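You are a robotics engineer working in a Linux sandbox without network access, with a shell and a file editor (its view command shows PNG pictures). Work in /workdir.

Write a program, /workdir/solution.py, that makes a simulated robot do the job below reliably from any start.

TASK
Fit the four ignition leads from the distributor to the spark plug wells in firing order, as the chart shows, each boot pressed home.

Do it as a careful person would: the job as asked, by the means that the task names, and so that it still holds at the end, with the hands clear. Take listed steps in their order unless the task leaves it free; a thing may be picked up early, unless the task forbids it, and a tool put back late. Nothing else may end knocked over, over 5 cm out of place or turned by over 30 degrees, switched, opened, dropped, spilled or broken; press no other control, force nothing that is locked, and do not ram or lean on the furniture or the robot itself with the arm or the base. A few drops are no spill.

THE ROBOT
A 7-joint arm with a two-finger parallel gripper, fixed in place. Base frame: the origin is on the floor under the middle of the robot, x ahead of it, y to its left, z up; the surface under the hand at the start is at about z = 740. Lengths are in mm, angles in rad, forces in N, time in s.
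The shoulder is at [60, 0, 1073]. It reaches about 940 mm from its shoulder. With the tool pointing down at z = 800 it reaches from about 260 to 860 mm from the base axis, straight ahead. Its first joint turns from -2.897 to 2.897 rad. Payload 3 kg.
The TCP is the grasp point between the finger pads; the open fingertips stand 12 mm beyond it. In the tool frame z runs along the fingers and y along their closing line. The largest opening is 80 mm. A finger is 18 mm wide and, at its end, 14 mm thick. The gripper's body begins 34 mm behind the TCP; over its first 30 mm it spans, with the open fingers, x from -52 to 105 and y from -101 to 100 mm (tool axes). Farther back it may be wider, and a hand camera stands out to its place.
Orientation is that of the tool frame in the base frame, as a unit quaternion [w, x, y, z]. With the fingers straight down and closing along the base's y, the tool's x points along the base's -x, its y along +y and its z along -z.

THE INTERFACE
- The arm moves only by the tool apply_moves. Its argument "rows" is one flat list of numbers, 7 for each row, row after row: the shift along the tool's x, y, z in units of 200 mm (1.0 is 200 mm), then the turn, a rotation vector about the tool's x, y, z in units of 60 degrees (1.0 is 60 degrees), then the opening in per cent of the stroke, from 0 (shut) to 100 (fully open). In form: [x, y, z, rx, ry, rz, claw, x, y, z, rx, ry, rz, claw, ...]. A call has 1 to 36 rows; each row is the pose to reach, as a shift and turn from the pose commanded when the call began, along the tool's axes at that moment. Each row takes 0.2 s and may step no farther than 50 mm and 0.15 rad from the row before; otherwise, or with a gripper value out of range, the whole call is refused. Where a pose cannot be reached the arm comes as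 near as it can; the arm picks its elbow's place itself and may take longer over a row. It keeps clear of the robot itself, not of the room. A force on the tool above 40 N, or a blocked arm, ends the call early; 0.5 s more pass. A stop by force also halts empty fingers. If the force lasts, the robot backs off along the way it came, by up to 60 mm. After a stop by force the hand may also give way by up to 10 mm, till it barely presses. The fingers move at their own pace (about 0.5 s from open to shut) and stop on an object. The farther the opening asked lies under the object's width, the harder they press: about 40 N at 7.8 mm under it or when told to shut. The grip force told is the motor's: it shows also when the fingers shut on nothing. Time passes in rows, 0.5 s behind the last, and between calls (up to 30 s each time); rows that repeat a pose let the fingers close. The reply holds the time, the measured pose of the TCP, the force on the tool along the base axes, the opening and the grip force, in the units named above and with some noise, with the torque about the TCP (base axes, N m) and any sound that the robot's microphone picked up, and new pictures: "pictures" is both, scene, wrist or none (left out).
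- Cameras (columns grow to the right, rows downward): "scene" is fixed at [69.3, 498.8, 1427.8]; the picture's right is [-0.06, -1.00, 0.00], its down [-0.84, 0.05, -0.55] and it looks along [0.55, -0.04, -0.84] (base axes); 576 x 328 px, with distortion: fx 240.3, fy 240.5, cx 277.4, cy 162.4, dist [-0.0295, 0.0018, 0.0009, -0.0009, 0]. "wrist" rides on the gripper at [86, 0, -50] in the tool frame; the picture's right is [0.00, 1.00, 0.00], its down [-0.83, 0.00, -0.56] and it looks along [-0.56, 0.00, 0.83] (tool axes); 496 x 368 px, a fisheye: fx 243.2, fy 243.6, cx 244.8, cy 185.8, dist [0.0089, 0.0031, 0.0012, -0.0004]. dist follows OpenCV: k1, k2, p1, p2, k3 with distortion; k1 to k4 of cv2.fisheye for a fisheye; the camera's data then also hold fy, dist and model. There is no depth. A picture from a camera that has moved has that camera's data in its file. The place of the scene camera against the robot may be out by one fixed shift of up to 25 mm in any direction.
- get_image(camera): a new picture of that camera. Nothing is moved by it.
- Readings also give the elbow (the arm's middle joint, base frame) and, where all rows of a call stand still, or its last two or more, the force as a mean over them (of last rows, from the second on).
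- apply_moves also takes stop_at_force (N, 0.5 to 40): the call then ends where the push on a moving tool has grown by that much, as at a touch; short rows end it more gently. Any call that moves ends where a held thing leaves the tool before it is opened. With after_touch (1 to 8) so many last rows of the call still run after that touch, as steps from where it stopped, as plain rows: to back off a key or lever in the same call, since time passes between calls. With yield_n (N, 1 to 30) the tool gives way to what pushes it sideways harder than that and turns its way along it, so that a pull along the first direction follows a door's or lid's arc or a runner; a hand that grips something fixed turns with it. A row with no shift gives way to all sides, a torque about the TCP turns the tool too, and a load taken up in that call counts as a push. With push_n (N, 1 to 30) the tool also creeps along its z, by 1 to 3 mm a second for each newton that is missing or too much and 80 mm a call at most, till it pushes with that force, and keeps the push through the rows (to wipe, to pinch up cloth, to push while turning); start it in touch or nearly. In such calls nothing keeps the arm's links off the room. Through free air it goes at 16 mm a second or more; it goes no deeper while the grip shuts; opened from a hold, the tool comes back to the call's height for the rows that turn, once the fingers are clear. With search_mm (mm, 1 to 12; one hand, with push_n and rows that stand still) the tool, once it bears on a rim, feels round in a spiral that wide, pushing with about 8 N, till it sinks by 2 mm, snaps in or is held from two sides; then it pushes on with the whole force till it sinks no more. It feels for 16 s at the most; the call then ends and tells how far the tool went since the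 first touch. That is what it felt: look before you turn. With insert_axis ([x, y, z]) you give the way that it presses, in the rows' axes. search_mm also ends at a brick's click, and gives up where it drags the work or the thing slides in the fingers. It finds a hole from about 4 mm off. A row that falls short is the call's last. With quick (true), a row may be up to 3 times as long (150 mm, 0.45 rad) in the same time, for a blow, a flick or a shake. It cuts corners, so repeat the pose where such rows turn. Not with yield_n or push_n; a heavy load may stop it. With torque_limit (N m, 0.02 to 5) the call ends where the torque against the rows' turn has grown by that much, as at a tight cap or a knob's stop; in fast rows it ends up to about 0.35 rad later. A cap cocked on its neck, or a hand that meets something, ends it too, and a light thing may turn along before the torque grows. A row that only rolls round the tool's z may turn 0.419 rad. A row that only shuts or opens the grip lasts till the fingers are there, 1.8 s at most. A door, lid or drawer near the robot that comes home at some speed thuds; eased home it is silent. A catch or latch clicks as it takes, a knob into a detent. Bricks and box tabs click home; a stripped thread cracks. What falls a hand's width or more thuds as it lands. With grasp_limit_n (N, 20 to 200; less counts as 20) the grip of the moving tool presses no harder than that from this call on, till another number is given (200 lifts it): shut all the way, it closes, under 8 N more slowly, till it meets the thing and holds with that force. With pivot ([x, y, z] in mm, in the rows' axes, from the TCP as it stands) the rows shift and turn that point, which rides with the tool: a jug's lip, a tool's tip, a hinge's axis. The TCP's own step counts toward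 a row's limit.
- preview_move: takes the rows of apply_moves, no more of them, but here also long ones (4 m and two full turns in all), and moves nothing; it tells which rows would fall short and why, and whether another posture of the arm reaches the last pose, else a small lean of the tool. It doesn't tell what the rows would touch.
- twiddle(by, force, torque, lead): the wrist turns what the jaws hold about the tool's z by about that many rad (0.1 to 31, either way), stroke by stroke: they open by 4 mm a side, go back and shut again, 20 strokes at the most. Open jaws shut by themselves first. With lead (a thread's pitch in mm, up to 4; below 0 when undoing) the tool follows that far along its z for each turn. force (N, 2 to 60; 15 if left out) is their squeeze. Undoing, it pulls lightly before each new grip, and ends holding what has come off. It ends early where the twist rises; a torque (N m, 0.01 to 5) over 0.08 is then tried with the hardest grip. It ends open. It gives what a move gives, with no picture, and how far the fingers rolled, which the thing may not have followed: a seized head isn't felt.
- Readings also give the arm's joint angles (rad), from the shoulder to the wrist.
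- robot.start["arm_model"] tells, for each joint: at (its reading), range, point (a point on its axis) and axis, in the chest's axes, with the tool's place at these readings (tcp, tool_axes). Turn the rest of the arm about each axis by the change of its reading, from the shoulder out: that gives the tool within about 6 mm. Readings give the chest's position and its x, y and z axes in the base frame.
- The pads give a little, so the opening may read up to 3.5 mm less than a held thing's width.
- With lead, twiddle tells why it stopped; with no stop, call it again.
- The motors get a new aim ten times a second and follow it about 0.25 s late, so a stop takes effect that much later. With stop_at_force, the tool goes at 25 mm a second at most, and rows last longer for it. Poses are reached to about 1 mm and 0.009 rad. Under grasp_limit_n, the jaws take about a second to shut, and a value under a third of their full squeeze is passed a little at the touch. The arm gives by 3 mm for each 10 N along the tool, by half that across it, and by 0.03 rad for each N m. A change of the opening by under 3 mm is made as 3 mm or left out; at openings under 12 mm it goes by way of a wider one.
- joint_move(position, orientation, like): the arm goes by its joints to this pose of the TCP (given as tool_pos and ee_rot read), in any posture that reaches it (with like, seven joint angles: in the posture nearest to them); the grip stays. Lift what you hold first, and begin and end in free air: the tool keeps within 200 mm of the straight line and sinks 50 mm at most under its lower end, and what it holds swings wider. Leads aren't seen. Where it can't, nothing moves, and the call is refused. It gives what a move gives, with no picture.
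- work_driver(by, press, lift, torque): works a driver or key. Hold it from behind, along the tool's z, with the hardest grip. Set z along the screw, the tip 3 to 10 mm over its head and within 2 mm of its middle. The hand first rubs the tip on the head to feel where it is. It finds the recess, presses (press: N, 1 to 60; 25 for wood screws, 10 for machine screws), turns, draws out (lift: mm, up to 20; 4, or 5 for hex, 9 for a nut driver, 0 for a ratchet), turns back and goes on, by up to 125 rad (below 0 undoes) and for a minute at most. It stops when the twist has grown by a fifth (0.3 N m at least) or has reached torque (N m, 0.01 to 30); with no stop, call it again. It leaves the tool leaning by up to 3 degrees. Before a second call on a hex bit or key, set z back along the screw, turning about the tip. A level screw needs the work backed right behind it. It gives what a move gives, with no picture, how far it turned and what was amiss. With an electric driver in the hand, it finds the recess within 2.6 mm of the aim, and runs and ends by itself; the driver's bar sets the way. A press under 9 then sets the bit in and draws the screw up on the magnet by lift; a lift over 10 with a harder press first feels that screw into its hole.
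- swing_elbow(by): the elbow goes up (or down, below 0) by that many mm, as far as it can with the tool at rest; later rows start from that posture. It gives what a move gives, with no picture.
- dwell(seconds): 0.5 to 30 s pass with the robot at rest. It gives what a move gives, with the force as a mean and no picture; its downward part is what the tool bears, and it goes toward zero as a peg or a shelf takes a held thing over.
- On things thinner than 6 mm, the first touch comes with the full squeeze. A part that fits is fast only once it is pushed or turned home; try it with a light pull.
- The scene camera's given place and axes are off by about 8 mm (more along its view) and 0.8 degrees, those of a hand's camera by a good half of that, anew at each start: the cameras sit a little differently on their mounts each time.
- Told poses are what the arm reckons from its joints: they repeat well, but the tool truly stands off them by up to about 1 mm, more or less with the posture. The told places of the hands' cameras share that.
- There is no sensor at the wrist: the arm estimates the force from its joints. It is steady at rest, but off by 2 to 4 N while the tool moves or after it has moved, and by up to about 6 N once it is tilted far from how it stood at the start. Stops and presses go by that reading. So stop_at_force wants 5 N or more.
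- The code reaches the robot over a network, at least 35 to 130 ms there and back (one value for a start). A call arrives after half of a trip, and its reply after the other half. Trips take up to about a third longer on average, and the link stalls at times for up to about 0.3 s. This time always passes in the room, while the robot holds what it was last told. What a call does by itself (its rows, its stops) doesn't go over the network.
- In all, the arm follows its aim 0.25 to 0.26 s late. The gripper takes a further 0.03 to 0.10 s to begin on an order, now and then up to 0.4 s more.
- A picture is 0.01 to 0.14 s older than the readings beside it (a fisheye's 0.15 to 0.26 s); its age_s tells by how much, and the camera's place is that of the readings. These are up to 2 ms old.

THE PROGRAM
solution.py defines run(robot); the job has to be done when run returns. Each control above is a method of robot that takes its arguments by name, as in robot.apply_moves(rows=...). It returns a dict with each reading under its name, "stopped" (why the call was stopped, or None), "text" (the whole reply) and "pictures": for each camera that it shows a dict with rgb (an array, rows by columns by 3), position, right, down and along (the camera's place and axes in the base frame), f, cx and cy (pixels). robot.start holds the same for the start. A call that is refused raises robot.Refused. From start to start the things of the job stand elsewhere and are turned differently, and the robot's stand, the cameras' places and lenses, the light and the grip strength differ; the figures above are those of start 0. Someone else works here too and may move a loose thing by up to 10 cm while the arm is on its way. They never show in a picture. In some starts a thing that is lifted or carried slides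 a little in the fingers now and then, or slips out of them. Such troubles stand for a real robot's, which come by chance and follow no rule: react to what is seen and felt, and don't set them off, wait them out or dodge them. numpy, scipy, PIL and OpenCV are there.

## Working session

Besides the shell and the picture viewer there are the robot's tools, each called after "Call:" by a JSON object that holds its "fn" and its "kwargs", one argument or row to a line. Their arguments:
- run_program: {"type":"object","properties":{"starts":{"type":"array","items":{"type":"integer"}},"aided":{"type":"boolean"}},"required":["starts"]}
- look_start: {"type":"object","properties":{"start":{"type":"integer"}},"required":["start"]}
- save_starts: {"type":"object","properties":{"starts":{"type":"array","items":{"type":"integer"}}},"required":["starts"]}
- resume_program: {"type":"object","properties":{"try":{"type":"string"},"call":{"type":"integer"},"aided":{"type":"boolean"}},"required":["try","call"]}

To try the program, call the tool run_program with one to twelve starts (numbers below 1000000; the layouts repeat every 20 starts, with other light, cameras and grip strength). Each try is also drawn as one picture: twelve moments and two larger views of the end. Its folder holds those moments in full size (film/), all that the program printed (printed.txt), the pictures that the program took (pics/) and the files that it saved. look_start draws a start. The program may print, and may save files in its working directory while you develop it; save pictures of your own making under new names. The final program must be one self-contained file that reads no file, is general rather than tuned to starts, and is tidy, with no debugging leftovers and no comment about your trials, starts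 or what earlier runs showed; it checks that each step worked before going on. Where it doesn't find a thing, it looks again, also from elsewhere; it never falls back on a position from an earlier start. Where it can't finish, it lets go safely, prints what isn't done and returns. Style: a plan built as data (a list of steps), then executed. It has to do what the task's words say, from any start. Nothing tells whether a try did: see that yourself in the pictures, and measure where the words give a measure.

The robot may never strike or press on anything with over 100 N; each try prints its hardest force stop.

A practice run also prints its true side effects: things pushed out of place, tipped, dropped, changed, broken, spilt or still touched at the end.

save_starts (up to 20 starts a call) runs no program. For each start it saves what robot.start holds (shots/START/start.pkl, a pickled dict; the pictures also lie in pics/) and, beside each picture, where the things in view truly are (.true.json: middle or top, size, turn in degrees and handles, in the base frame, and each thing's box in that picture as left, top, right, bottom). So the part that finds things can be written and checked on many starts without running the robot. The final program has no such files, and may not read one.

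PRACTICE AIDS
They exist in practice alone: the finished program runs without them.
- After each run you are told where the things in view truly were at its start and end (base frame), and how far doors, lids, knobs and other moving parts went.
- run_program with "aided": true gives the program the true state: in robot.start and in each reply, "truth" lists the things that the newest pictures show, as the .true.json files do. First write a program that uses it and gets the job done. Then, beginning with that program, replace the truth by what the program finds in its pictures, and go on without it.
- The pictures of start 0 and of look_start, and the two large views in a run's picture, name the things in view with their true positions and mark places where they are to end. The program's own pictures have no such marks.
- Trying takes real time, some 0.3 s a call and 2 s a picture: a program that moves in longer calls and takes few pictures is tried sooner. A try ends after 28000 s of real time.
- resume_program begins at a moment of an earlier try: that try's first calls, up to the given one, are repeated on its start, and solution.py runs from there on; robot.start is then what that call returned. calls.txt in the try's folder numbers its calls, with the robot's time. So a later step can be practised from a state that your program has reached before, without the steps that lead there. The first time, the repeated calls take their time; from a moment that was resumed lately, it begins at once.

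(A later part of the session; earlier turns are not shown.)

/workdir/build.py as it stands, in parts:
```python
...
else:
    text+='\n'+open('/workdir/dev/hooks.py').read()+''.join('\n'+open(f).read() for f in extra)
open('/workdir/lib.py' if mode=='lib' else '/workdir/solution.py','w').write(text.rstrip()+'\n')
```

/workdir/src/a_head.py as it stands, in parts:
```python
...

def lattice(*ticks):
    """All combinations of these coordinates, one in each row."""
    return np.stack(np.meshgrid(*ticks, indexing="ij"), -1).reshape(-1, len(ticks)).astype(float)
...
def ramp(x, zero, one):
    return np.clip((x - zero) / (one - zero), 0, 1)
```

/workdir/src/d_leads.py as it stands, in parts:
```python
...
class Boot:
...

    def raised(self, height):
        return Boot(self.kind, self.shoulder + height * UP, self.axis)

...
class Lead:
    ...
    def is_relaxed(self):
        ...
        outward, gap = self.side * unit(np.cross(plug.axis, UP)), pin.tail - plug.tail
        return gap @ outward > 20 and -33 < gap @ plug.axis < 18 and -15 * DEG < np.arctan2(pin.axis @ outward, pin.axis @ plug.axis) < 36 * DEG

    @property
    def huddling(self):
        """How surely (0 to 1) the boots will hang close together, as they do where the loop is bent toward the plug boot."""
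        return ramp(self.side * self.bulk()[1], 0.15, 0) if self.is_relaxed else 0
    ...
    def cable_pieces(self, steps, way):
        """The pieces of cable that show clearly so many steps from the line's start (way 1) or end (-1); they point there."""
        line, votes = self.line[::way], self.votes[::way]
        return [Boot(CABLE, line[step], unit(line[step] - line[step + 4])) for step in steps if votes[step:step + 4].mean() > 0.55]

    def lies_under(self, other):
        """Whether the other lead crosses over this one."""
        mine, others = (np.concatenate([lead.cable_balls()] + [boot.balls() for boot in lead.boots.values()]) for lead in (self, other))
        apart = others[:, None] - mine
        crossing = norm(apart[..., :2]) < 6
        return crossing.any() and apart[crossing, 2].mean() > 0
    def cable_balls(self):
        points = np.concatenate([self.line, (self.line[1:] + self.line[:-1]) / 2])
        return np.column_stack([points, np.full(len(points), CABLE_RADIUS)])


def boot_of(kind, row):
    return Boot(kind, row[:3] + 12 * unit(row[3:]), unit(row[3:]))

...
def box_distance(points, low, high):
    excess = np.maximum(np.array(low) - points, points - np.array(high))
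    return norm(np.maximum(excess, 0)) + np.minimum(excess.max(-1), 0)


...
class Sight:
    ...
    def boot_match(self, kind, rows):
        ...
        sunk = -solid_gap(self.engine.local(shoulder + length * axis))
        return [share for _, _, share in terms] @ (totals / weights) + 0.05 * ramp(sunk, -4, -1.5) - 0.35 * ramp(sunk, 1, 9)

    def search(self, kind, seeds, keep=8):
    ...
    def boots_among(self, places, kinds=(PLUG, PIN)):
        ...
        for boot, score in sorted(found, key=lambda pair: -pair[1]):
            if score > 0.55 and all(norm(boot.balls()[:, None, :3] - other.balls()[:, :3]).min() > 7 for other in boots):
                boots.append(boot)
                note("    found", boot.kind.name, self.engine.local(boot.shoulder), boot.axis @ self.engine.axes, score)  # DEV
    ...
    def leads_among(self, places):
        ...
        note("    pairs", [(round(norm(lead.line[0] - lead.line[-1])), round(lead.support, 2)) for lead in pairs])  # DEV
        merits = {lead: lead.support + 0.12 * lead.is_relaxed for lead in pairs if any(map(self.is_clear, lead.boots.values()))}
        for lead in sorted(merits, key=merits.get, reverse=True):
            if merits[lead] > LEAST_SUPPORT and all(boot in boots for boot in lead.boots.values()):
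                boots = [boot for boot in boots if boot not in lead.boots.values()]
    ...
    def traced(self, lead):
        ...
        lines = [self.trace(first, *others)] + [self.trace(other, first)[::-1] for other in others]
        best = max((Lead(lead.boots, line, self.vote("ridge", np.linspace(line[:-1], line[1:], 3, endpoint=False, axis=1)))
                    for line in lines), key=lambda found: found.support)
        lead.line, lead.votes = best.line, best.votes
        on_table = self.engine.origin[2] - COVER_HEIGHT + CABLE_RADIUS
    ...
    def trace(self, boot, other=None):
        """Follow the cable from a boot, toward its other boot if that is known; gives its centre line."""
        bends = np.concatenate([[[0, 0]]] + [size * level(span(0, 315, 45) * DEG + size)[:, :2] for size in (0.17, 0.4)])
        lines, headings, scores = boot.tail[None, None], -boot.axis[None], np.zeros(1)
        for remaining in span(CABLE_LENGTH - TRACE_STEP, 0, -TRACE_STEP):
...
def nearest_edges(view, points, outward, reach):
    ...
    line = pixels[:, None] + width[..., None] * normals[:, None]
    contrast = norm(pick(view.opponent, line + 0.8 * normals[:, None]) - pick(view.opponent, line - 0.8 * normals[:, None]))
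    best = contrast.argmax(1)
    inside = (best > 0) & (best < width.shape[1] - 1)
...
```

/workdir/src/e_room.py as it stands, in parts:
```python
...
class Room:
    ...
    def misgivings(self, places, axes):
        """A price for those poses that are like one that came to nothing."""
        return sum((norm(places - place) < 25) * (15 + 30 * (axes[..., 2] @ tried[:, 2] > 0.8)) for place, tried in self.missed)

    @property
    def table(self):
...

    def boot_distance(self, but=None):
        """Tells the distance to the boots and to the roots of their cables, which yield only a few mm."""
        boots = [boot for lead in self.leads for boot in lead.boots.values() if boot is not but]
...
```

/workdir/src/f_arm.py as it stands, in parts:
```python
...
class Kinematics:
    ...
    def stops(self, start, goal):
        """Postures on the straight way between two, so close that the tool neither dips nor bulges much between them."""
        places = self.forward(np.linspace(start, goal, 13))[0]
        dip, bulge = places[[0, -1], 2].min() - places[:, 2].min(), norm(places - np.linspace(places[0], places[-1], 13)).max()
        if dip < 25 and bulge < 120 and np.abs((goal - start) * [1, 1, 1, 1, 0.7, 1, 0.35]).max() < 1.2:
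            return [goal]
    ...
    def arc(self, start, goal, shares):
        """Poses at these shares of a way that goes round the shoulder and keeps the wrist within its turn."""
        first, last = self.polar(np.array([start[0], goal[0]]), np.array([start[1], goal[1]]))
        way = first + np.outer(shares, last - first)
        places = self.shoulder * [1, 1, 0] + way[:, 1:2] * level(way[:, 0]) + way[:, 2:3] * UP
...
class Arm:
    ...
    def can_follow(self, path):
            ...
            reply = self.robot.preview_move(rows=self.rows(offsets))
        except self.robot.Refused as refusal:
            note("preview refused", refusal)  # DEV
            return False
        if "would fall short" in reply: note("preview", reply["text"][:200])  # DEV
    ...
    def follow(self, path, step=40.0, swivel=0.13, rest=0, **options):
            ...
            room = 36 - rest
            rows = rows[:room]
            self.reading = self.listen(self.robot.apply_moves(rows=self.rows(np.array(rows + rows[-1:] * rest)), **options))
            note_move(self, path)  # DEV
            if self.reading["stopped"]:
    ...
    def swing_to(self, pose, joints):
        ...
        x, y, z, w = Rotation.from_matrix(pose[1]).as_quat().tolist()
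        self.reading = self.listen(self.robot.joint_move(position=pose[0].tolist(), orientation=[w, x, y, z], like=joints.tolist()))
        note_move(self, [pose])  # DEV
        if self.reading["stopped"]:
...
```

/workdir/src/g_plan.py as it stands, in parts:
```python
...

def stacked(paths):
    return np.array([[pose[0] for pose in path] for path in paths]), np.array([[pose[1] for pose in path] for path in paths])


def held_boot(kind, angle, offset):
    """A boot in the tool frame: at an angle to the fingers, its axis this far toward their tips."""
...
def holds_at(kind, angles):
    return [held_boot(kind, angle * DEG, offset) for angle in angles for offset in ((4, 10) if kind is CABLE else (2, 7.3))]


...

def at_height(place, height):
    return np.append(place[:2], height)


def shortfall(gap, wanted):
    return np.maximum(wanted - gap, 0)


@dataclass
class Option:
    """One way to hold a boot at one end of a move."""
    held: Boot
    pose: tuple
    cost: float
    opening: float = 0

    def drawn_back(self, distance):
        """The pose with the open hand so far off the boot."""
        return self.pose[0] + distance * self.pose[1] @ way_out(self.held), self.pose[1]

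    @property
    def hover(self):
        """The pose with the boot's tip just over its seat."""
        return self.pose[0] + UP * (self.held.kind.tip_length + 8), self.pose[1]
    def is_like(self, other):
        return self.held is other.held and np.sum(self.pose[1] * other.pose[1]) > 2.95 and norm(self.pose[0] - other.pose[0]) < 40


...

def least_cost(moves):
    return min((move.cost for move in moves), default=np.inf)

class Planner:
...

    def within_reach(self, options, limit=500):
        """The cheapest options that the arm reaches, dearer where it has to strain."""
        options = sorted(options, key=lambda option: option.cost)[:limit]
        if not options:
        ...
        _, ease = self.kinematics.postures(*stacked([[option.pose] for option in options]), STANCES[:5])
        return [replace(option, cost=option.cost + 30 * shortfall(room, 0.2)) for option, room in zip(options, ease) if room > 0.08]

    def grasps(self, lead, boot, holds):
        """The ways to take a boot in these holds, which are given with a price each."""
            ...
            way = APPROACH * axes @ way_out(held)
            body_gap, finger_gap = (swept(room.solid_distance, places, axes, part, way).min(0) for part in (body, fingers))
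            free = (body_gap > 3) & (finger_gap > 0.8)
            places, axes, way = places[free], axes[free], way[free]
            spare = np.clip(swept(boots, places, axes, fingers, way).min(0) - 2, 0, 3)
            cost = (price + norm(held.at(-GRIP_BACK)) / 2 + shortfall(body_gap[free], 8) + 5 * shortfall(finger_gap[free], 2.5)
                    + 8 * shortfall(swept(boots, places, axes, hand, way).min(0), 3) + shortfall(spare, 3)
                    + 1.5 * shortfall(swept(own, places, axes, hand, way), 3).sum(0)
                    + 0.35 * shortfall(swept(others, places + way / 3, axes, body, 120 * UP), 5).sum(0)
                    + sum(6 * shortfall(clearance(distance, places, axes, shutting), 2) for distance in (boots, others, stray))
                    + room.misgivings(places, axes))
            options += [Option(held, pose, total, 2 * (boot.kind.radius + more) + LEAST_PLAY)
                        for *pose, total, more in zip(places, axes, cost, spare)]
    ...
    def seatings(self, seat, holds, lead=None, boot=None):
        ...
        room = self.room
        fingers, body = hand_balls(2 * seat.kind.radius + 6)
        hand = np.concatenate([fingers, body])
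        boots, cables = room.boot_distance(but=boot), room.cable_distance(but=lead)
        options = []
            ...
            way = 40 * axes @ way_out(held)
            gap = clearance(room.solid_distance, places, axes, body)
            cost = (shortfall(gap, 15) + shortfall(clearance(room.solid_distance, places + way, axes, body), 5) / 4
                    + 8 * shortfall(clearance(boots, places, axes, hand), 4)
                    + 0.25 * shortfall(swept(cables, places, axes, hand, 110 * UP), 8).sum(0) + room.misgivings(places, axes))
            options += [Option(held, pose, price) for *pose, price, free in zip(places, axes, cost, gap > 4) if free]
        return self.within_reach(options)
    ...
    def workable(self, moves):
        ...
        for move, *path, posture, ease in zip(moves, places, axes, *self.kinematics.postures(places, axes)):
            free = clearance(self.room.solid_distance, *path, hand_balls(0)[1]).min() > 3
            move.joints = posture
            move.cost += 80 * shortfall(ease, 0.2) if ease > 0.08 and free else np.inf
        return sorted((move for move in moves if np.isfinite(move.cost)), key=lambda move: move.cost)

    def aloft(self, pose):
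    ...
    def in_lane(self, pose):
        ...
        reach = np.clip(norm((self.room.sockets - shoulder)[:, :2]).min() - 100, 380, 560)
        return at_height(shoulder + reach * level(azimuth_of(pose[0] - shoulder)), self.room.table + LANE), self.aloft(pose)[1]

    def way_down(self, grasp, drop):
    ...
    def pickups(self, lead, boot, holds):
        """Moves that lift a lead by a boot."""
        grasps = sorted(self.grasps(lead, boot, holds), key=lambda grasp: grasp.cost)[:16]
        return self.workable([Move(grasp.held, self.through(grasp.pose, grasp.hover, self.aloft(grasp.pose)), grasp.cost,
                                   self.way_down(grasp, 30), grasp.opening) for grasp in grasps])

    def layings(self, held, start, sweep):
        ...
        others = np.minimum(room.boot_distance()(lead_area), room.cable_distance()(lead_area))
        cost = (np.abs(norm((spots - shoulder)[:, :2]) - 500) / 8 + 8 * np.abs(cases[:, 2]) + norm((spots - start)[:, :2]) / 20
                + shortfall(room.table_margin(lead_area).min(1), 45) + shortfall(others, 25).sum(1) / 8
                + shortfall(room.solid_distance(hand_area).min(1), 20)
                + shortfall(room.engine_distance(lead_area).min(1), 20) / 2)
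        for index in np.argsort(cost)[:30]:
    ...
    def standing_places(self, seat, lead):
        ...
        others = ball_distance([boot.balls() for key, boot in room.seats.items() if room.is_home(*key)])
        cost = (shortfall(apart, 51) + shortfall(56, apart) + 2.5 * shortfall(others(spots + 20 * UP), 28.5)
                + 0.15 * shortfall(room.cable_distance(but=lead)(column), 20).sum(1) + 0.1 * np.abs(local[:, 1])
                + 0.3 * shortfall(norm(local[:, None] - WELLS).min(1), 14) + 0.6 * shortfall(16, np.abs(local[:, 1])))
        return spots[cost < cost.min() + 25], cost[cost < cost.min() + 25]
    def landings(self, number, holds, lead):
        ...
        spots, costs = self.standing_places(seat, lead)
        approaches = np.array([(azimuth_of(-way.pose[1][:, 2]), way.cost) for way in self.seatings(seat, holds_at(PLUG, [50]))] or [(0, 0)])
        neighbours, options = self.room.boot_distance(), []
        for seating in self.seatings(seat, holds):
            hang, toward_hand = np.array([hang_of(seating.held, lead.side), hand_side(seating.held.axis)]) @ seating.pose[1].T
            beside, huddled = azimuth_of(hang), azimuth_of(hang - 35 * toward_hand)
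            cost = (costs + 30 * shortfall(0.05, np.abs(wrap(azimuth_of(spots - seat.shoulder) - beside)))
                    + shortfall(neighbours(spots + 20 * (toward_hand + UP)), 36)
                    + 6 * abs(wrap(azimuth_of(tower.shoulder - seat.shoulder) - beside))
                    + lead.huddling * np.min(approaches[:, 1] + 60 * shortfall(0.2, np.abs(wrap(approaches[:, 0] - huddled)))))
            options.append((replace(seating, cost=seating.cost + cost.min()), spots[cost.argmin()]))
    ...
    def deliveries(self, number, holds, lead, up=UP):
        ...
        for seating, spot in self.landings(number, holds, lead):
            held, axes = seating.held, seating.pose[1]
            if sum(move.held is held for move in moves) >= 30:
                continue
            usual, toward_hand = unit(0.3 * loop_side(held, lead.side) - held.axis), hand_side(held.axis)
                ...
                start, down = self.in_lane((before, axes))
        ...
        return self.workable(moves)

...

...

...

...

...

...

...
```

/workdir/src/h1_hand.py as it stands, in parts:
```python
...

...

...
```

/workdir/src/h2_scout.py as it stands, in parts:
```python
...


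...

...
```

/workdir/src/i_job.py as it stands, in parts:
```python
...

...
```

```bash
cd /workdir; rm -rf tmp/src_031; cp -r src tmp/src_031; python - <<'E'
import sys; sys.path.insert(0,'/workdir/dev')
from sub import *
sub('src/d_leads.py',
('''        return gap @ outward > 20 and -33 < gap @ plug.axis < 18 and -15 * DEG < np.arctan2(pin.axis @ outward, pin.axis @ plug.axis) < 36 * DEG
''','''        splay = np.arctan2(pin.axis @ outward, pin.axis @ plug.axis)
        return gap @ outward > 20 and -33 < gap @ plug.axis < 18 and -15 * DEG < splay < 36 * DEG
'''),
('"""How surely (0 to 1) the boots will hang close together, as they do where the loop is bent toward the plug boot."""',
 '"""How surely (0 to 1) the boots will hang close together: they do if the loop bends toward the plug boot."""'),
('''        """The pieces of cable that show clearly so many steps from the line's start (way 1) or end (-1); they point there."""
''','''        """The clearly seen pieces of cable so many steps from the line's start (way 1) or end (-1), facing it."""
'''),
('''        return [Boot(CABLE, line[step], unit(line[step] - line[step + 4])) for step in steps if votes[step:step + 4].mean() > 0.55]
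''','''        return [Boot(CABLE, line[step], unit(line[step] - line[step + 4]))
                for step in steps if votes[step:step + 4].mean() > 0.55]
'''),
('''        mine, others = (np.concatenate([lead.cable_balls()] + [boot.balls() for boot in lead.boots.values()]) for lead in (self, other))
        apart = others[:, None] - mine
''','''        apart = other.balls()[:, None] - self.balls()
'''),
('''        return np.column_stack([points, np.full(len(points), CABLE_RADIUS)])
''','''        return np.column_stack([points, np.full(len(points), CABLE_RADIUS)])

    def balls(self):
        return np.concatenate([self.cable_balls()] + [boot.balls() for boot in self.boots.values()])
'''),
('''        return [share for _, _, share in terms] @ (totals / weights) + 0.05 * ramp(sunk, -4, -1.5) - 0.35 * ramp(sunk, 1, 9)
''','''        resting = 0.05 * ramp(sunk, -4, -1.5) - 0.35 * ramp(sunk, 1, 9)
        return [share for _, _, share in terms] @ (totals / weights) + resting
'''),
('''            if score > 0.55 and all(norm(boot.balls()[:, None, :3] - other.balls()[:, :3]).min() > 7 for other in boots):
''','''            if score > 0.55 and not any(map(boot.overlaps, boots)):
'''),
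('''    def raised(self, height):
''','''    def overlaps(self, other):
        return norm(self.balls()[:, None, :3] - other.balls()[:, :3]).min() <= 7

    def raised(self, height):
'''),
('''        merits = {lead: lead.support + 0.12 * lead.is_relaxed for lead in pairs if any(map(self.is_clear, lead.boots.values()))}
''','''        merits = {lead: lead.support + 0.12 * lead.is_relaxed
                  for lead in pairs if any(map(self.is_clear, lead.boots.values()))}
'''),
('''        best = max((Lead(lead.boots, line, self.vote("ridge", np.linspace(line[:-1], line[1:], 3, endpoint=False, axis=1)))
                    for line in lines), key=lambda found: found.support)
''','''        votes = [self.vote("ridge", np.linspace(line[:-1], line[1:], 3, endpoint=False, axis=1)) for line in lines]
        best = max(map(partial(Lead, lead.boots), lines, votes), key=lambda found: found.support)
'''),
('''        bends = np.concatenate([[[0, 0]]] + [size * level(span(0, 315, 45) * DEG + size)[:, :2] for size in (0.17, 0.4)])
''','''        bends = np.vstack([[0, 0]] + [size * level(span(0, 315, 45) * DEG + size)[:, :2] for size in (0.17, 0.4)])
'''),
('''    contrast = norm(pick(view.opponent, line + 0.8 * normals[:, None]) - pick(view.opponent, line - 0.8 * normals[:, None]))
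''','''    outer, inner = (pick(view.opponent, line + shift * normals[:, None]) for shift in (0.8, -0.8))
    contrast = norm(outer - inner)
'''))
sub('src/e_room.py',
('''        return sum((norm(places - place) < 25) * (15 + 30 * (axes[..., 2] @ tried[:, 2] > 0.8)) for place, tried in self.missed)
''','''        return sum((norm(places - place) < 25) * (15 + 30 * (axes[..., 2] @ tried[:, 2] > 0.8))
                   for place, tried in self.missed)
'''),
('''    def boot_distance(self, but=None):
''','''    def body_gap(self, places, axes):
        """The gap between the hand's body and anything solid, at each of these poses."""
        return clearance(self.solid_distance, places, axes, hand_balls(0)[1])

    def boot_distance(self, but=None):
'''))
sub('src/a_head.py',('''def lattice(*ticks):
''','''def at_height(place, height):
    return np.append(place[:2], height)


def no_lower(place, height):
    return at_height(place, max(place[2], height))


def unzipped(pairs):
    """A list of poses as an array of places and one of axes."""
    return tuple(np.array(part) for part in zip(*pairs))


def stacked(paths):
    return unzipped(map(unzipped, paths))


def lattice(*ticks):
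'''),('''    return np.clip((x - zero) / (one - zero), 0, 1)
''','''    return np.clip((x - zero) / (one - zero), 0, 1)


def shortfall(value, wanted):
    return np.maximum(wanted - value, 0)


def excess(value, allowed):
    return np.maximum(value - allowed, 0)
'''))
sub('src/d_leads.py',('''    excess = np.maximum(np.array(low) - points, points - np.array(high))
    return norm(np.maximum(excess, 0)) + np.minimum(excess.max(-1), 0)
''','''    beyond = np.maximum(np.array(low) - points, points - np.array(high))
    return norm(np.maximum(beyond, 0)) + np.minimum(beyond.max(-1), 0)
'''))
sub('src/f_arm.py',
('"""Postures on the straight way between two, so close that the tool neither dips nor bulges much between them."""',
 '"""Postures on the straight way between two, so close that the tool\'s path neither dips nor bulges much."""'),
('''        dip, bulge = places[[0, -1], 2].min() - places[:, 2].min(), norm(places - np.linspace(places[0], places[-1], 13)).max()
''','''        dip = places[[0, -1], 2].min() - places[:, 2].min()
        bulge = norm(places - np.linspace(places[0], places[-1], 13)).max()
'''),
('''        first, last = self.polar(np.array([start[0], goal[0]]), np.array([start[1], goal[1]]))
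''','''        first, last = self.polar(*unzipped([start, goal]))
'''),
('''            rows = rows[:room]
            self.reading = self.listen(self.robot.apply_moves(rows=self.rows(np.array(rows + rows[-1:] * rest)), **options))
''','''            rows = np.array(rows[:room] + rows[:room][-1:] * rest)
            self.reading = self.listen(self.robot.apply_moves(rows=self.rows(rows), **options))
'''),
('''        self.reading = self.listen(self.robot.joint_move(position=pose[0].tolist(), orientation=[w, x, y, z], like=joints.tolist()))
''','''        reply = self.robot.joint_move(position=pose[0].tolist(), orientation=[w, x, y, z], like=joints.tolist())
        self.reading = self.listen(reply)
'''),
('''        except self.robot.Refused as refusal:
            note("preview refused", refusal)  # DEV
''','''        except self.robot.Refused:
            note("preview refused")  # DEV
'''))
sub('src/g_plan.py',
('''def stacked(paths):
    return np.array([[pose[0] for pose in path] for path in paths]), np.array([[pose[1] for pose in path] for path in paths])


''',''),
('''def at_height(place, height):
    return np.append(place[:2], height)


def shortfall(gap, wanted):
    return np.maximum(wanted - gap, 0)


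''',''),
('''    return [held_boot(kind, angle * DEG, offset) for angle in angles for offset in ((4, 10) if kind is CABLE else (2, 7.3))]
''','''    offsets = (4, 10) if kind is CABLE else (2, 7.3)
    return [held_boot(kind, angle * DEG, offset) for angle, offset in product(angles, offsets)]
'''),
('''        return self.held is other.held and np.sum(self.pose[1] * other.pose[1]) > 2.95 and norm(self.pose[0] - other.pose[0]) < 40
''','''        (place, axes), (other_place, other_axes) = self.pose, other.pose
        return self.held is other.held and np.sum(axes * other_axes) > 2.95 and norm(place - other_place) < 40
'''),
('''def least_cost(moves):
''','''def cheapest_first(choices):
    return sorted(choices, key=lambda choice: choice.cost)


def least_cost(moves):
'''),
('options = sorted(options, key=lambda option: option.cost)[:limit]','options = cheapest_first(options)[:500]'),
('def within_reach(self, options, limit=500):','def within_reach(self, options):'),
('''        return [replace(option, cost=option.cost + 30 * shortfall(room, 0.2)) for option, room in zip(options, ease) if room > 0.08]
''','''        return [replace(option, cost=option.cost + 30 * shortfall(room, 0.2))
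                for option, room in zip(options, ease) if room > 0.08]
'''),
('''            body_gap, finger_gap = (swept(room.solid_distance, places, axes, part, way).min(0) for part in (body, fingers))
''','''            body_gap = swept(room.solid_distance, places, axes, body, way).min(0)
            finger_gap = swept(room.solid_distance, places, axes, fingers, way).min(0)
'''),
('''            cost = (price + norm(held.at(-GRIP_BACK)) / 2 + shortfall(body_gap[free], 8) + 5 * shortfall(finger_gap[free], 2.5)
''','''            pinch = sum(shortfall(clearance(part, places, axes, shutting), 2) for part in (boots, others, stray))
            cost = (price + norm(held.at(-GRIP_BACK)) / 2 + 6 * pinch + room.misgivings(places, axes)
                    + shortfall(body_gap[free], 8) + 5 * shortfall(finger_gap[free], 2.5)
'''),
('''120 * UP), 5).sum(0)
                    + sum(6 * shortfall(clearance(distance, places, axes, shutting), 2) for distance in (boots, others, stray))
                    + room.misgivings(places, axes))
''','''120 * UP), 5).sum(0))
'''),
('''        fingers, body = hand_balls(2 * seat.kind.radius + 6)
        hand = np.concatenate([fingers, body])
''','''        hand = np.concatenate(hand_balls(2 * seat.kind.radius + 6))
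'''),
('''            gap = clearance(room.solid_distance, places, axes, body)
            cost = (shortfall(gap, 15) + shortfall(clearance(room.solid_distance, places + way, axes, body), 5) / 4
                    + 8 * shortfall(clearance(boots, places, axes, hand), 4)
                    + 0.25 * shortfall(swept(cables, places, axes, hand, 110 * UP), 8).sum(0) + room.misgivings(places, axes))
''','''            gap = room.body_gap(places, axes)
            cost = (shortfall(gap, 15) + shortfall(room.body_gap(places + way, axes), 5) / 4
                    + 8 * shortfall(clearance(boots, places, axes, hand), 4) + room.misgivings(places, axes)
                    + 0.25 * shortfall(swept(cables, places, axes, hand, 110 * UP), 8).sum(0))
'''),
('''            free = clearance(self.room.solid_distance, *path, hand_balls(0)[1]).min() > 3
            move.joints = posture
            move.cost += 80 * shortfall(ease, 0.2) if ease > 0.08 and free else np.inf
        return sorted((move for move in moves if np.isfinite(move.cost)), key=lambda move: move.cost)
''','''            move.joints = posture
            move.cost += 80 * shortfall(ease, 0.2) if ease > 0.08 and self.room.body_gap(*path).min() > 3 else np.inf
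        return cheapest_first(move for move in moves if np.isfinite(move.cost))
'''),
('''        return at_height(shoulder + reach * level(azimuth_of(pose[0] - shoulder)), self.room.table + LANE), self.aloft(pose)[1]
''','''        place = shoulder + reach * level(azimuth_of(pose[0] - shoulder))
        return at_height(place, self.room.table + LANE), self.aloft(pose)[1]
'''),
('''        grasps = sorted(self.grasps(lead, boot, holds), key=lambda grasp: grasp.cost)[:16]
        return self.workable([Move(grasp.held, self.through(grasp.pose, grasp.hover, self.aloft(grasp.pose)), grasp.cost,
                                   self.way_down(grasp, 30), grasp.opening) for grasp in grasps])
''','''        grasps = cheapest_first(self.grasps(lead, boot, holds))[:16]
        return self.workable([Move(grasp.held, self.through(grasp.pose, grasp.hover, self.aloft(grasp.pose)),
                                   grasp.cost, self.way_down(grasp, 30), grasp.opening) for grasp in grasps])
'''),
('''        cost = (np.abs(norm((spots - shoulder)[:, :2]) - 500) / 8 + 8 * np.abs(cases[:, 2]) + norm((spots - start)[:, :2]) / 20
                + shortfall(room.table_margin(lead_area).min(1), 45) + shortfall(others, 25).sum(1) / 8
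                + shortfall(room.solid_distance(hand_area).min(1), 20)
''','''        cost = (np.abs(norm((spots - shoulder)[:, :2]) - 500) / 8 + norm((spots - start)[:, :2]) / 20
                + shortfall(room.table_margin(lead_area).min(1), 45) + shortfall(others, 25).sum(1) / 8
                + shortfall(room.solid_distance(hand_area).min(1), 20) + 8 * np.abs(cases[:, 2])
'''),
('shortfall(apart, 51) + shortfall(56, apart)','shortfall(apart, 51) + excess(apart, 56)'),
('0.6 * shortfall(16, np.abs(local[:, 1]))','0.6 * excess(np.abs(local[:, 1]), 16)'),
('''        approaches = np.array([(azimuth_of(-way.pose[1][:, 2]), way.cost) for way in self.seatings(seat, holds_at(PLUG, [50]))] or [(0, 0)])
''','''        approaches = self.seatings(seat, holds_at(PLUG, [50]))
        sides, side_costs = unzipped([(azimuth_of(-way.pose[1][:, 2]), way.cost) for way in approaches] or [(0, 0)])
'''),
('''            hang, toward_hand = np.array([hang_of(seating.held, lead.side), hand_side(seating.held.axis)]) @ seating.pose[1].T
''','''            held, axes = seating.held, seating.pose[1]
            hang, toward_hand = axes @ hang_of(held, lead.side), axes @ hand_side(held.axis)
'''),
('30 * shortfall(0.05, np.abs(wrap(azimuth_of(spots - seat.shoulder) - beside)))','30 * excess(np.abs(wrap(azimuth_of(spots - seat.shoulder) - beside)), 0.05)'),
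('np.min(approaches[:, 1] + 60 * shortfall(0.2, np.abs(wrap(approaches[:, 0] - huddled))))','np.min(side_costs + 60 * excess(np.abs(wrap(sides - huddled)), 0.2))'),
('''                path = self.through((start, tilted if tilted_early else down), *((place, tilted) for place in descent), seating.hover)
''','''                path = self.through((start, tilted if tilted_early else down),
                                    *((place, tilted) for place in descent), seating.hover)
'''),
('''                moves += self.pickups(lead, boot, {held: price + 5 * abs(held.axis[2]) for held in holds_at(boot.kind, LIFT_ANGLES)})
        return sorted(moves, key=lambda move: move.cost)
''','''                holds = {held: price + 5 * abs(held.axis[2]) for held in holds_at(boot.kind, LIFT_ANGLES)}
                moves += self.pickups(lead, boot, holds)
        return cheapest_first(moves)
'''),
('''        """Ways of a boot to its seat, each with a price: round its anchor by this sweep, as high as its cable lets it."""
''','''        """Ways of a boot to its seat, each with a price: round its anchor by this sweep, and over the other leads."""
'''),
('''        top = 55 + max([end[2]] + [lead.line[:, 2].max() for lead in self.room.leads if anchor not in lead.boots.values()])
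''','''        others = [lead for lead in self.room.leads if anchor not in lead.boots.values()]
        top = 55 + max([end[2]] + [lead.line[:, 2].max() for lead in others])
'''),
('''            track = np.array([first, *max(norm(first), 60) * level(angles), via, chord + beyond * end_axes @ hand_side(grasp.held.axis)])
            progress = np.cumsum(np.append(0, norm(np.diff(track, axis=0)) / 100 + np.abs(wrap(np.diff(azimuth_of(track))))))
            rises = np.minimum(0.855 * np.sqrt(np.maximum(tether ** 2 - norm(track) ** 2, 73 ** 2)), top - anchor.tail[2])
            turns = [turn(upright * swing(axes[:, 2], -UP)) @ axes
                     for _, axes in self.kinematics.arc(grasp.pose, seating.pose, progress / progress[-1])]
            way = self.through(grasp.pose, (start + 40 * UP, start_axes), *zip(anchor.tail + track + rises[:, None] * UP, turns),
''','''            last = chord + beyond * end_axes @ hand_side(grasp.held.axis)
            track = np.array([first, *max(norm(first), 60) * level(angles), via, last])
            slack = 0.855 * np.sqrt(np.maximum(tether ** 2 - norm(track) ** 2, 73 ** 2))
            places = anchor.tail + track + np.minimum(slack, top - anchor.tail[2])[:, None] * UP
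            legs = norm(np.diff(track, axis=0)) / 100 + np.abs(wrap(np.diff(azimuth_of(track))))
            arc = self.kinematics.arc(grasp.pose, seating.pose, np.append(0, legs.cumsum()) / legs.sum())
            turns = [turn(upright * swing(axes[:, 2], -UP)) @ axes for _, axes in arc]
            way = self.through(grasp.pose, (start + 40 * UP, start_axes), *zip(places, turns),
'''),
('''        places, axes = (array[:, 0] for array in stacked([[option.pose] for option in options]))
''','''        places, axes = unzipped([option.pose for option in options])
'''),
('''        """The best pairs of a grasp and a seating in one hold, each with its cost and its sweep round the anchor.

        It costs more where the cable has to go round the hand or is left twisted.
        """
''','''        """The best pairings, each unlike the others, of these grasps and seatings in one hold.

        It costs more where the cable has to go round the hand or is left twisted.
        """
'''),
('''                + 25 * (shortfall(1.7, np.abs(aside))[:, None] + shortfall(1.5, np.abs(aside[:, None] + sweep - spin)))
                + 25 * shortfall(1.5, np.abs(wrap(spin / 2 - sweep))) + 4 * np.abs(spin) + 2 * np.abs(sweep))
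        return [(cost[way, i, j], grasps[i], seatings[j], sweep[way, i, j]) for way, i, j in np.argwhere(cost < cost.min() + 40)]
''','''                + 25 * (excess(np.abs(aside), 1.7)[:, None] + excess(np.abs(aside[:, None] + sweep - spin), 1.5))
                + 25 * excess(np.abs(wrap(spin / 2 - sweep)), 1.5) + 4 * np.abs(spin) + 2 * np.abs(sweep))
        chosen = []
        for pairing in cheapest_first(Pairing(grasps[i], seatings[j], sweep[way, i, j], cost[way, i, j])
                                      for way, i, j in np.argwhere(cost < cost.min() + 40)):
            if len(chosen) < 10 and not any(map(pairing.is_like, chosen)):
                chosen.append(pairing)
        return chosen
'''),
('''@dataclass
class Move:
''','''@dataclass
class Pairing:
    """Both ends of a move, and how far the boot goes round its lead's seated boot between them."""
    grasp: Option
    seating: Option
    sweep: float
    cost: float

    def is_like(self, other):
        return self.grasp.is_like(other.grasp) and self.seating.is_like(other.seating)


@dataclass
class Move:
'''),
('''    def tethered_paths(self, grasp, seating, anchor, sweep, upright):
        """Ways of a boot to its seat, each with a price: round its anchor by this sweep, and over the other leads."""
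''','''    def tethered_paths(self, pairing, anchor, upright):
        """Ways of a boot round its anchor and over the other leads to its seat, each with a price."""
        grasp, seating, sweep = pairing.grasp, pairing.seating, pairing.sweep
'''),
('''        pairs = []
        for held in holds:
            starts, ends = ([option for option in options if option.held is held] for options in (grasps, seatings))
            chosen = []
            for pair in sorted(self.pairings(starts, ends, anchor), key=lambda pair: pair[0]) if starts and ends else ():
                if len(chosen) < 10 and not any(pair[1].is_like(other[1]) and pair[2].is_like(other[2]) for other in chosen):
                    chosen.append(pair)
            pairs += chosen
''','''        pairings = []
        for held in holds:
            starts, ends = ([option for option in options if option.held is held] for options in (grasps, seatings))
            if starts and ends:
                pairings += self.pairings(starts, ends, anchor)
'''),
('''        for (cost, grasp, end, sweep), upright in product(sorted(pairs, key=lambda pair: pair[0])[:60], (0, 1)):
            parts = np.concatenate([*hand_balls(2 * boot.kind.radius), grasp.held.balls()])
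            ways = []
            for path, price in self.tethered_paths(grasp, end, anchor, sweep, upright):
                places, axes = (array[0] for array in stacked([path[1:-1]]))
                price += sum(weight * shortfall(clearance(distance, places, axes, parts), 3).sum()
                             for distance, weight in ((boots, 3), (cables, 0.2)))
                ways.append((path, cost + price))
            moves.append(Move(grasp.held, *min(ways, key=lambda way: way[1]), self.way_down(grasp, 40 if upright else 130), grasp.opening))
''','''        for pairing, upright in product(cheapest_first(pairings)[:60], (0, 1)):
            grasp, ways = pairing.grasp, []
            parts = np.concatenate([*hand_balls(2 * boot.kind.radius), grasp.held.balls()])
            way_in = self.way_down(grasp, 40 if upright else 130)
            for path, price in self.tethered_paths(pairing, anchor, upright):
                price += sum(weight * shortfall(clearance(distance, *unzipped(path[1:-1]), parts), 3).sum()
                             for distance, weight in ((boots, 3), (cables, 0.2)))
                ways.append(Move(grasp.held, path, pairing.cost + price, way_in, grasp.opening))
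            moves += cheapest_first(ways)[:1]
'''),
('''self.transfers(lead, piece, goal, anchor)]
        return sorted(moves, key=lambda move: move.cost)
''','''self.transfers(lead, piece, goal, anchor)]
        return cheapest_first(moves)
'''),
('sorted(self.grasps(lead, boot, standing_holds(boot.kind)), key=lambda grasp: grasp.cost)[:60]','cheapest_first(self.grasps(lead, boot, standing_holds(boot.kind)))[:60]'),
('''        joints = np.concatenate([np.linspace(a, b, 4 + int(np.abs(b - a).max() / 0.04)) for a, b in zip(route, route[1:])])
''','''        joints = np.concatenate([np.linspace(start, goal, 4 + int(np.abs(goal - start).max() / 0.04))
                                 for start, goal in zip(route, route[1:])])
'''),
('''        return min(clearance(distance, places, axes, hand).min(), to_column.min(), to_load if self.arm.holding else np.inf,
                   distance(np.linspace(points[:, 3], points[:, 5], 5)).min() - 75,
''','''        return min(clearance(distance, places, axes, hand).min(), to_load if self.arm.holding else np.inf,
                   to_column.min(), distance(np.linspace(points[:, 3], points[:, 5], 5)).min() - 75,
'''),
('''        plain = kinematics.postures(above[:, None] + 30 * UP, lean(bearing + np.clip(heading, -1.6, 3.1), 0)[:, None], STANCES[:1])[0]
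''','''        down = lean(bearing + np.clip(heading, -1.6, 3.1), 0)
        plain = kinematics.postures(above[:, None] + 30 * UP, down[:, None], STANCES[:1])[0]
'''),
('''        way = stacked([kinematics.arc(*zip(above, axes), (0.25, 0.5, 0.75))])
        between, error = kinematics.solve(way[0][0], way[1][0], np.linspace(*raised, 5)[1:-1])
''','''        way = kinematics.arc(*zip(above, axes), (0.25, 0.5, 0.75))
        between, error = kinematics.solve(*unzipped(way), np.linspace(*raised, 5)[1:-1])
'''))
sub('src/g_touch.py',
('''        tip = self.held.tip + np.array([self.ticks[0][row], self.ticks[1][column]]) @ self.directions + along * self.held.axis
''','''        offset = np.array([self.ticks[0][row], self.ticks[1][column]]) @ self.directions
        tip = self.held.tip + offset + along * self.held.axis
'''))
sub('src/h1_hand.py',
('  # force and rocking, try by try','  # force, rocking'),
('''        arm.follow(self.planner.through(arm.pose, (at_height(place, max(place[2], arm.pose[0][2])), axes), (near, axes)), step=25)
''','''        arm.follow(self.planner.through(arm.pose, (no_lower(place, arm.pose[0][2]), axes), (near, axes)), step=25)
'''),
('(at_height(pose[0], max(pose[0][2], arm.pose[0][2])), pose[1])','(no_lower(pose[0], arm.pose[0][2]), pose[1])'),
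('''        free = arm.follow([(above, arm.pose[1]), (at_height(rim, max(above[2], rim[2] + 3.5)), axes), (rim - DAB_DEPTH * UP, axes)],
                          step=2, swivel=0.04, stop_at_force=10)
''','''        path = [(above, arm.pose[1]), (no_lower(rim + 3.5 * UP, above[2]), axes), (rim - DAB_DEPTH * UP, axes)]
        free = arm.follow(path, step=2, swivel=0.04, stop_at_force=10)
'''),
('''        free = clearance(self.room.solid_distance, places, rocks @ axes, hand_balls(0)[1]) > 1.5
        places += np.minimum(rises, 0) * UP - 2 * axes[2, 2] * axes[:, 2] * [1, 1, 0]  # the arm gives most along the tool
''','''        free = self.room.body_gap(places, rocks @ axes) > 1.5
        give = 2 * axes[2, 2] * axes[:, 2] * [1, 1, 0]  # the arm gives most along the tool
        places += np.minimum(rises, 0) * UP - give
'''),
('''        places, axes = (array[0] for array in stacked([path]))
        return clearance(self.room.solid_distance, places, axes, hand_balls(0)[1]).min() > 2 and self.arm.can_follow(path)
''','''        return self.room.body_gap(*unzipped(path)).min() > 2 and self.arm.can_follow(path)
'''),
('(at_height(place, max(place[2], table + 200)), axes)','(no_lower(place, table + 200), axes)'),
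('shortfall(560, norm((place - shoulder)[:2]))','excess(norm((place - shoulder)[:2]), 560)'))
sub('src/h2_scout.py',
('''MEASURING_SIGHTS = ((-70, -10, 220), (-90, 20, 230), (0, -40, 190), (60, 0, 210), (90, 20, 230), (130, -25, 200))  # heading, tilt, range
HOME_WITHIN = 3.0
''','''# These are given as the hand's heading and tilt in degrees, and the camera's distance.
MEASURING_SIGHTS = ((-70, -10, 220), (-90, 20, 230), (0, -40, 190), (60, 0, 210), (90, 20, 230), (130, -25, 200))
HOME_WITHIN = 3.0  # a boot that seems to stand farther out of its seat is not home
'''),
('''        return [view for side in (-spread, spread) for view in self.look(target, target + 130 * level(toward + side) + 150 * UP)]
''','''        eyes = target + 130 * level(toward + np.array([-spread, spread])) + 150 * UP
        return [view for eye in eyes for view in self.look(target, eye)]
'''),
('''        yield from sorted((spot_engine(arm.photo(camera)) for camera in ("wrist", "scene")), key=lambda found: -found[1])
''','''        guesses = [spot_engine(arm.photo(camera)) for camera in ("wrist", "scene")]
        yield from sorted(guesses, key=lambda guess: -guess[1])
'''),
('''            room.loose = self.sight_of_free_boots(views, fitted).leads_among(np.concatenate([places, self.places_on_engine()]))
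''','''            places = np.concatenate([places, self.places_on_engine()])
            room.loose = self.sight_of_free_boots(views, fitted).leads_among(places)
'''),
('''        entered = {number: [boot for kind in (PLUG, PIN) for boot in self.in_seat(sight, number, kind)] for number in room.fitted}
''','''        entered = {number: self.in_seat(sight, number, PLUG) + self.in_seat(sight, number, PIN)
                   for number in room.fitted}
'''))
sub('src/i_job.py',
('''            holds = {lead: {} if choosy and not lead.is_relaxed else planner.well_holds(number, lead) for lead in room.loose}
''','''            holds = {lead: {} if choosy and not lead.is_relaxed else planner.well_holds(number, lead)
                     for lead in room.loose}
'''),
('''            choices = [(lead, move) for lead in room.loose for move in planner.liftings(lead, holds[lead])[:1]]
            note("  choices", [(round(move.cost), round(room.burial(lead))) for lead, move in choices])  # DEV
            if not choices:
                raise Trouble("no lead can be taken")
            lead, move = min(choices, key=lambda choice: choice[1].cost + room.burial(choice[0]) - 45 * choice[0].huddling)
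            self.scout.study(lead, move.path[0][0], views)
''','''            moves = {lead: move for lead in room.loose for move in planner.liftings(lead, holds[lead])[:1]}
            note("  choices", [(round(move.cost), round(room.burial(lead))) for lead, move in moves.items()])  # DEV
            if not moves:
                raise Trouble("no lead can be taken")
            lead = min(moves, key=lambda one: moves[one].cost + room.burial(one) - 45 * one.huddling)
            self.scout.study(lead, moves[lead].path[0][0], views)
'''),
('''        place, axes = hand.take(self.planner.pickups(self.room.fitted[number], anchor, standing_holds(anchor.kind))).path[0]
''','''        move = hand.take(self.planner.pickups(self.room.fitted[number], anchor, standing_holds(anchor.kind)))
        place, axes = move.path[0]
'''),
('''"""Press those boots of a lead that stand in their seats but are not home. One that won't go is put in afresh."""''',
 '''"""Press a lead's boots that stand in their seats but are not home. One that won't go is put in afresh."""'''),
('''                    self.finish(number, kind, self.hand.take(self.planner.pressings(lead, boot, room.seats[number, kind])))
''','''                    move = self.hand.take(self.planner.pressings(lead, boot, room.seats[number, kind]))
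                    self.finish(number, kind, move)
'''),
('''should its step fail
''','''should its step fail
        self.setbacks = (Trouble, robot.Refused, ValueError, LookupError)  # the last two: a search came up empty
'''),
('''            with suppress(Trouble, self.arm.robot.Refused):
                if self.arm.holding''','''            with suppress(*self.setbacks):
                if self.arm.holding'''),
('''        with suppress(Trouble, self.arm.robot.Refused):
            if self.hand.engaged''','''        with suppress(*self.setbacks):
            if self.hand.engaged'''),
('except (Trouble, self.arm.robot.Refused) as trouble:','except self.setbacks as trouble:'))
E
python build.py final; awk 'length>120{print FNR": "$0}' solution.py; grep -n "shortfall([0-9]" solution.py; grep -n "key=lambda" solution.py | cut -c1-150; python -c "import solution"; python build.py lib; cd dev; OMP_NUM_THREADS=1 timeout 560 python sim.py r_ 1 4 12 9 | cut -c1-300; grep -E "^(1|4|12|9) " ../tmp/u2.txt | cut -c1-300
```

```text
424:    ranked = sorted(permutations(range(4)), key=lambda order: -likeness[range(4), order].sum())
690:        for boot, score in sorted(found, key=lambda pair: -pair[1]):
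764:        best = max(map(partial(Lead, lead.boots), lines, votes), key=lambda found: found.support)
1119:            rotvec = min((short, short - 2 * np.pi * unit(short)), key=lambda r: norm(r - offsets[-1][3:]))
1304:    return sorted(choices, key=lambda choice: choice.cost)
1472:        return sorted(options, key=lambda pair: pair[0].cost)
1632:        return sorted(routes, key=lambda route: shortfall(self.route_gap([start] + route), wanted) + 0.1 * len(route))
1991:        yield from sorted(guesses, key=lambda guess: -guess[1])
2110:            best = max(found, key=lambda one: one.support + sight.clearness(one.boots[kind]) / 2, default=None)
2144:            lead = min(moves, key=lambda one: moves[one].cost + room.burial(one) - 45 * one.huddling)
1 FAIL |1P c4a45 c3a45 |1D costs5.29inf c5a50 |2P c25a-70 c17a-70 |2D costs71.41inf c71a30 !arm fell short |2D costs89.21inf c93a30 F8@257 !arm fell short F59@264 F43@268 F43@272 F96@272 F13@272 snag-0.912.88-0.7 |2D costs258.3130.18 c38a50 F24@303 !boot is not home yet |2D costs56.18inf c56a-60 F24
4 OK |1P c12a-70 c44a-70 |1D costs5.88inf c6a50 |2P c21a-70 c21a-70 |2D costs84.96inf c85a50 F6@196 |3P c23a-70 c28a-70 |3D costs77.56inf c78a50 |4P c40a110 c7a110 c5a40 c17a40 |4D costs41.73inf c42a40 (130s)
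12 OK |1P c15a-70 c6a-70 |1D costs5.16inf c5a50 |2P c18a-70 c19a-70 |2D costs77.90inf c78a-75 F9@194 F6@194 F12@196 F16@196 snag15.1-1.35.7 F19@197 F13@205 |3P c18a-70 c24a-70 |3D costs71.89inf c72a40 |4P c39a90 c4a90 c7a40 c20a40 |4D costs36.51inf c37a50 F10@477 snag5.77.01-5.21 F11@478 (126s)
9 OK |1P c39a90 c20a90 c4a40 c3a40 |1D costs4.02inf c4a50 |2P c5a40 c14a40 |2D costs14.92inf c15a50 |3P c39a90 c5a90 c4a45 c6a45 |3D costs7.46inf c7a50 |4P c39a90 c1a90 c39a90 c1a90 c4a40 c23a40 |4D costs15.03inf c15a50 (160s)
1 OK |1P c4a40 c3a40 |1D costs3.29inf c3a50 |2P c17a-70 c17a-70 |2D costs70.22inf c70a30 |3P c26a-70 c20a-70 |3D costs11.76inf c12a50 |4P c39a90 c5a90 c12a-70 c16a-70 |4D costs25.19inf c25a50 (167s)
4 OK |1P c12a-70 c43a-70 |1D costs4.61inf c5a50 |2P c21a-70 c22a-70 |2D costs79.90inf c80a40 F6@193 F6@195 |3P c23a-70 c28a-70 |3D costs86.31inf c86a40 F6@314 |4P c40a110 c7a110 c4a40 c17a40 |4D costs40.00inf c40a40 (178s)
9 OK |1P c39a90 c20a90 c4a40 c3a40 |1D costs4.02inf c4a50 |2P c5a40 c14a40 |2D costs14.92inf c15a50 |3P c39a90 c5a90 c4a45 c6a45 |3D costs7.46inf c7a50 |4P c39a90 c1a90 c39a90 c1a90 c4a40 c23a40 |4D costs15.03inf c15a50 (230s)
12 OK |1P c15a-70 c6a-70 |1D costs4.77inf c5a50 |2P c18a-70 c19a-70 |2D costs77.25inf c77a-75 |3P c39a90 c6a90 c4a40 c17a40 |3D costs57.01inf c57a50 |4P c12a-70 c17a-70 |4D costs21.14inf c21a60 (167s)
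```

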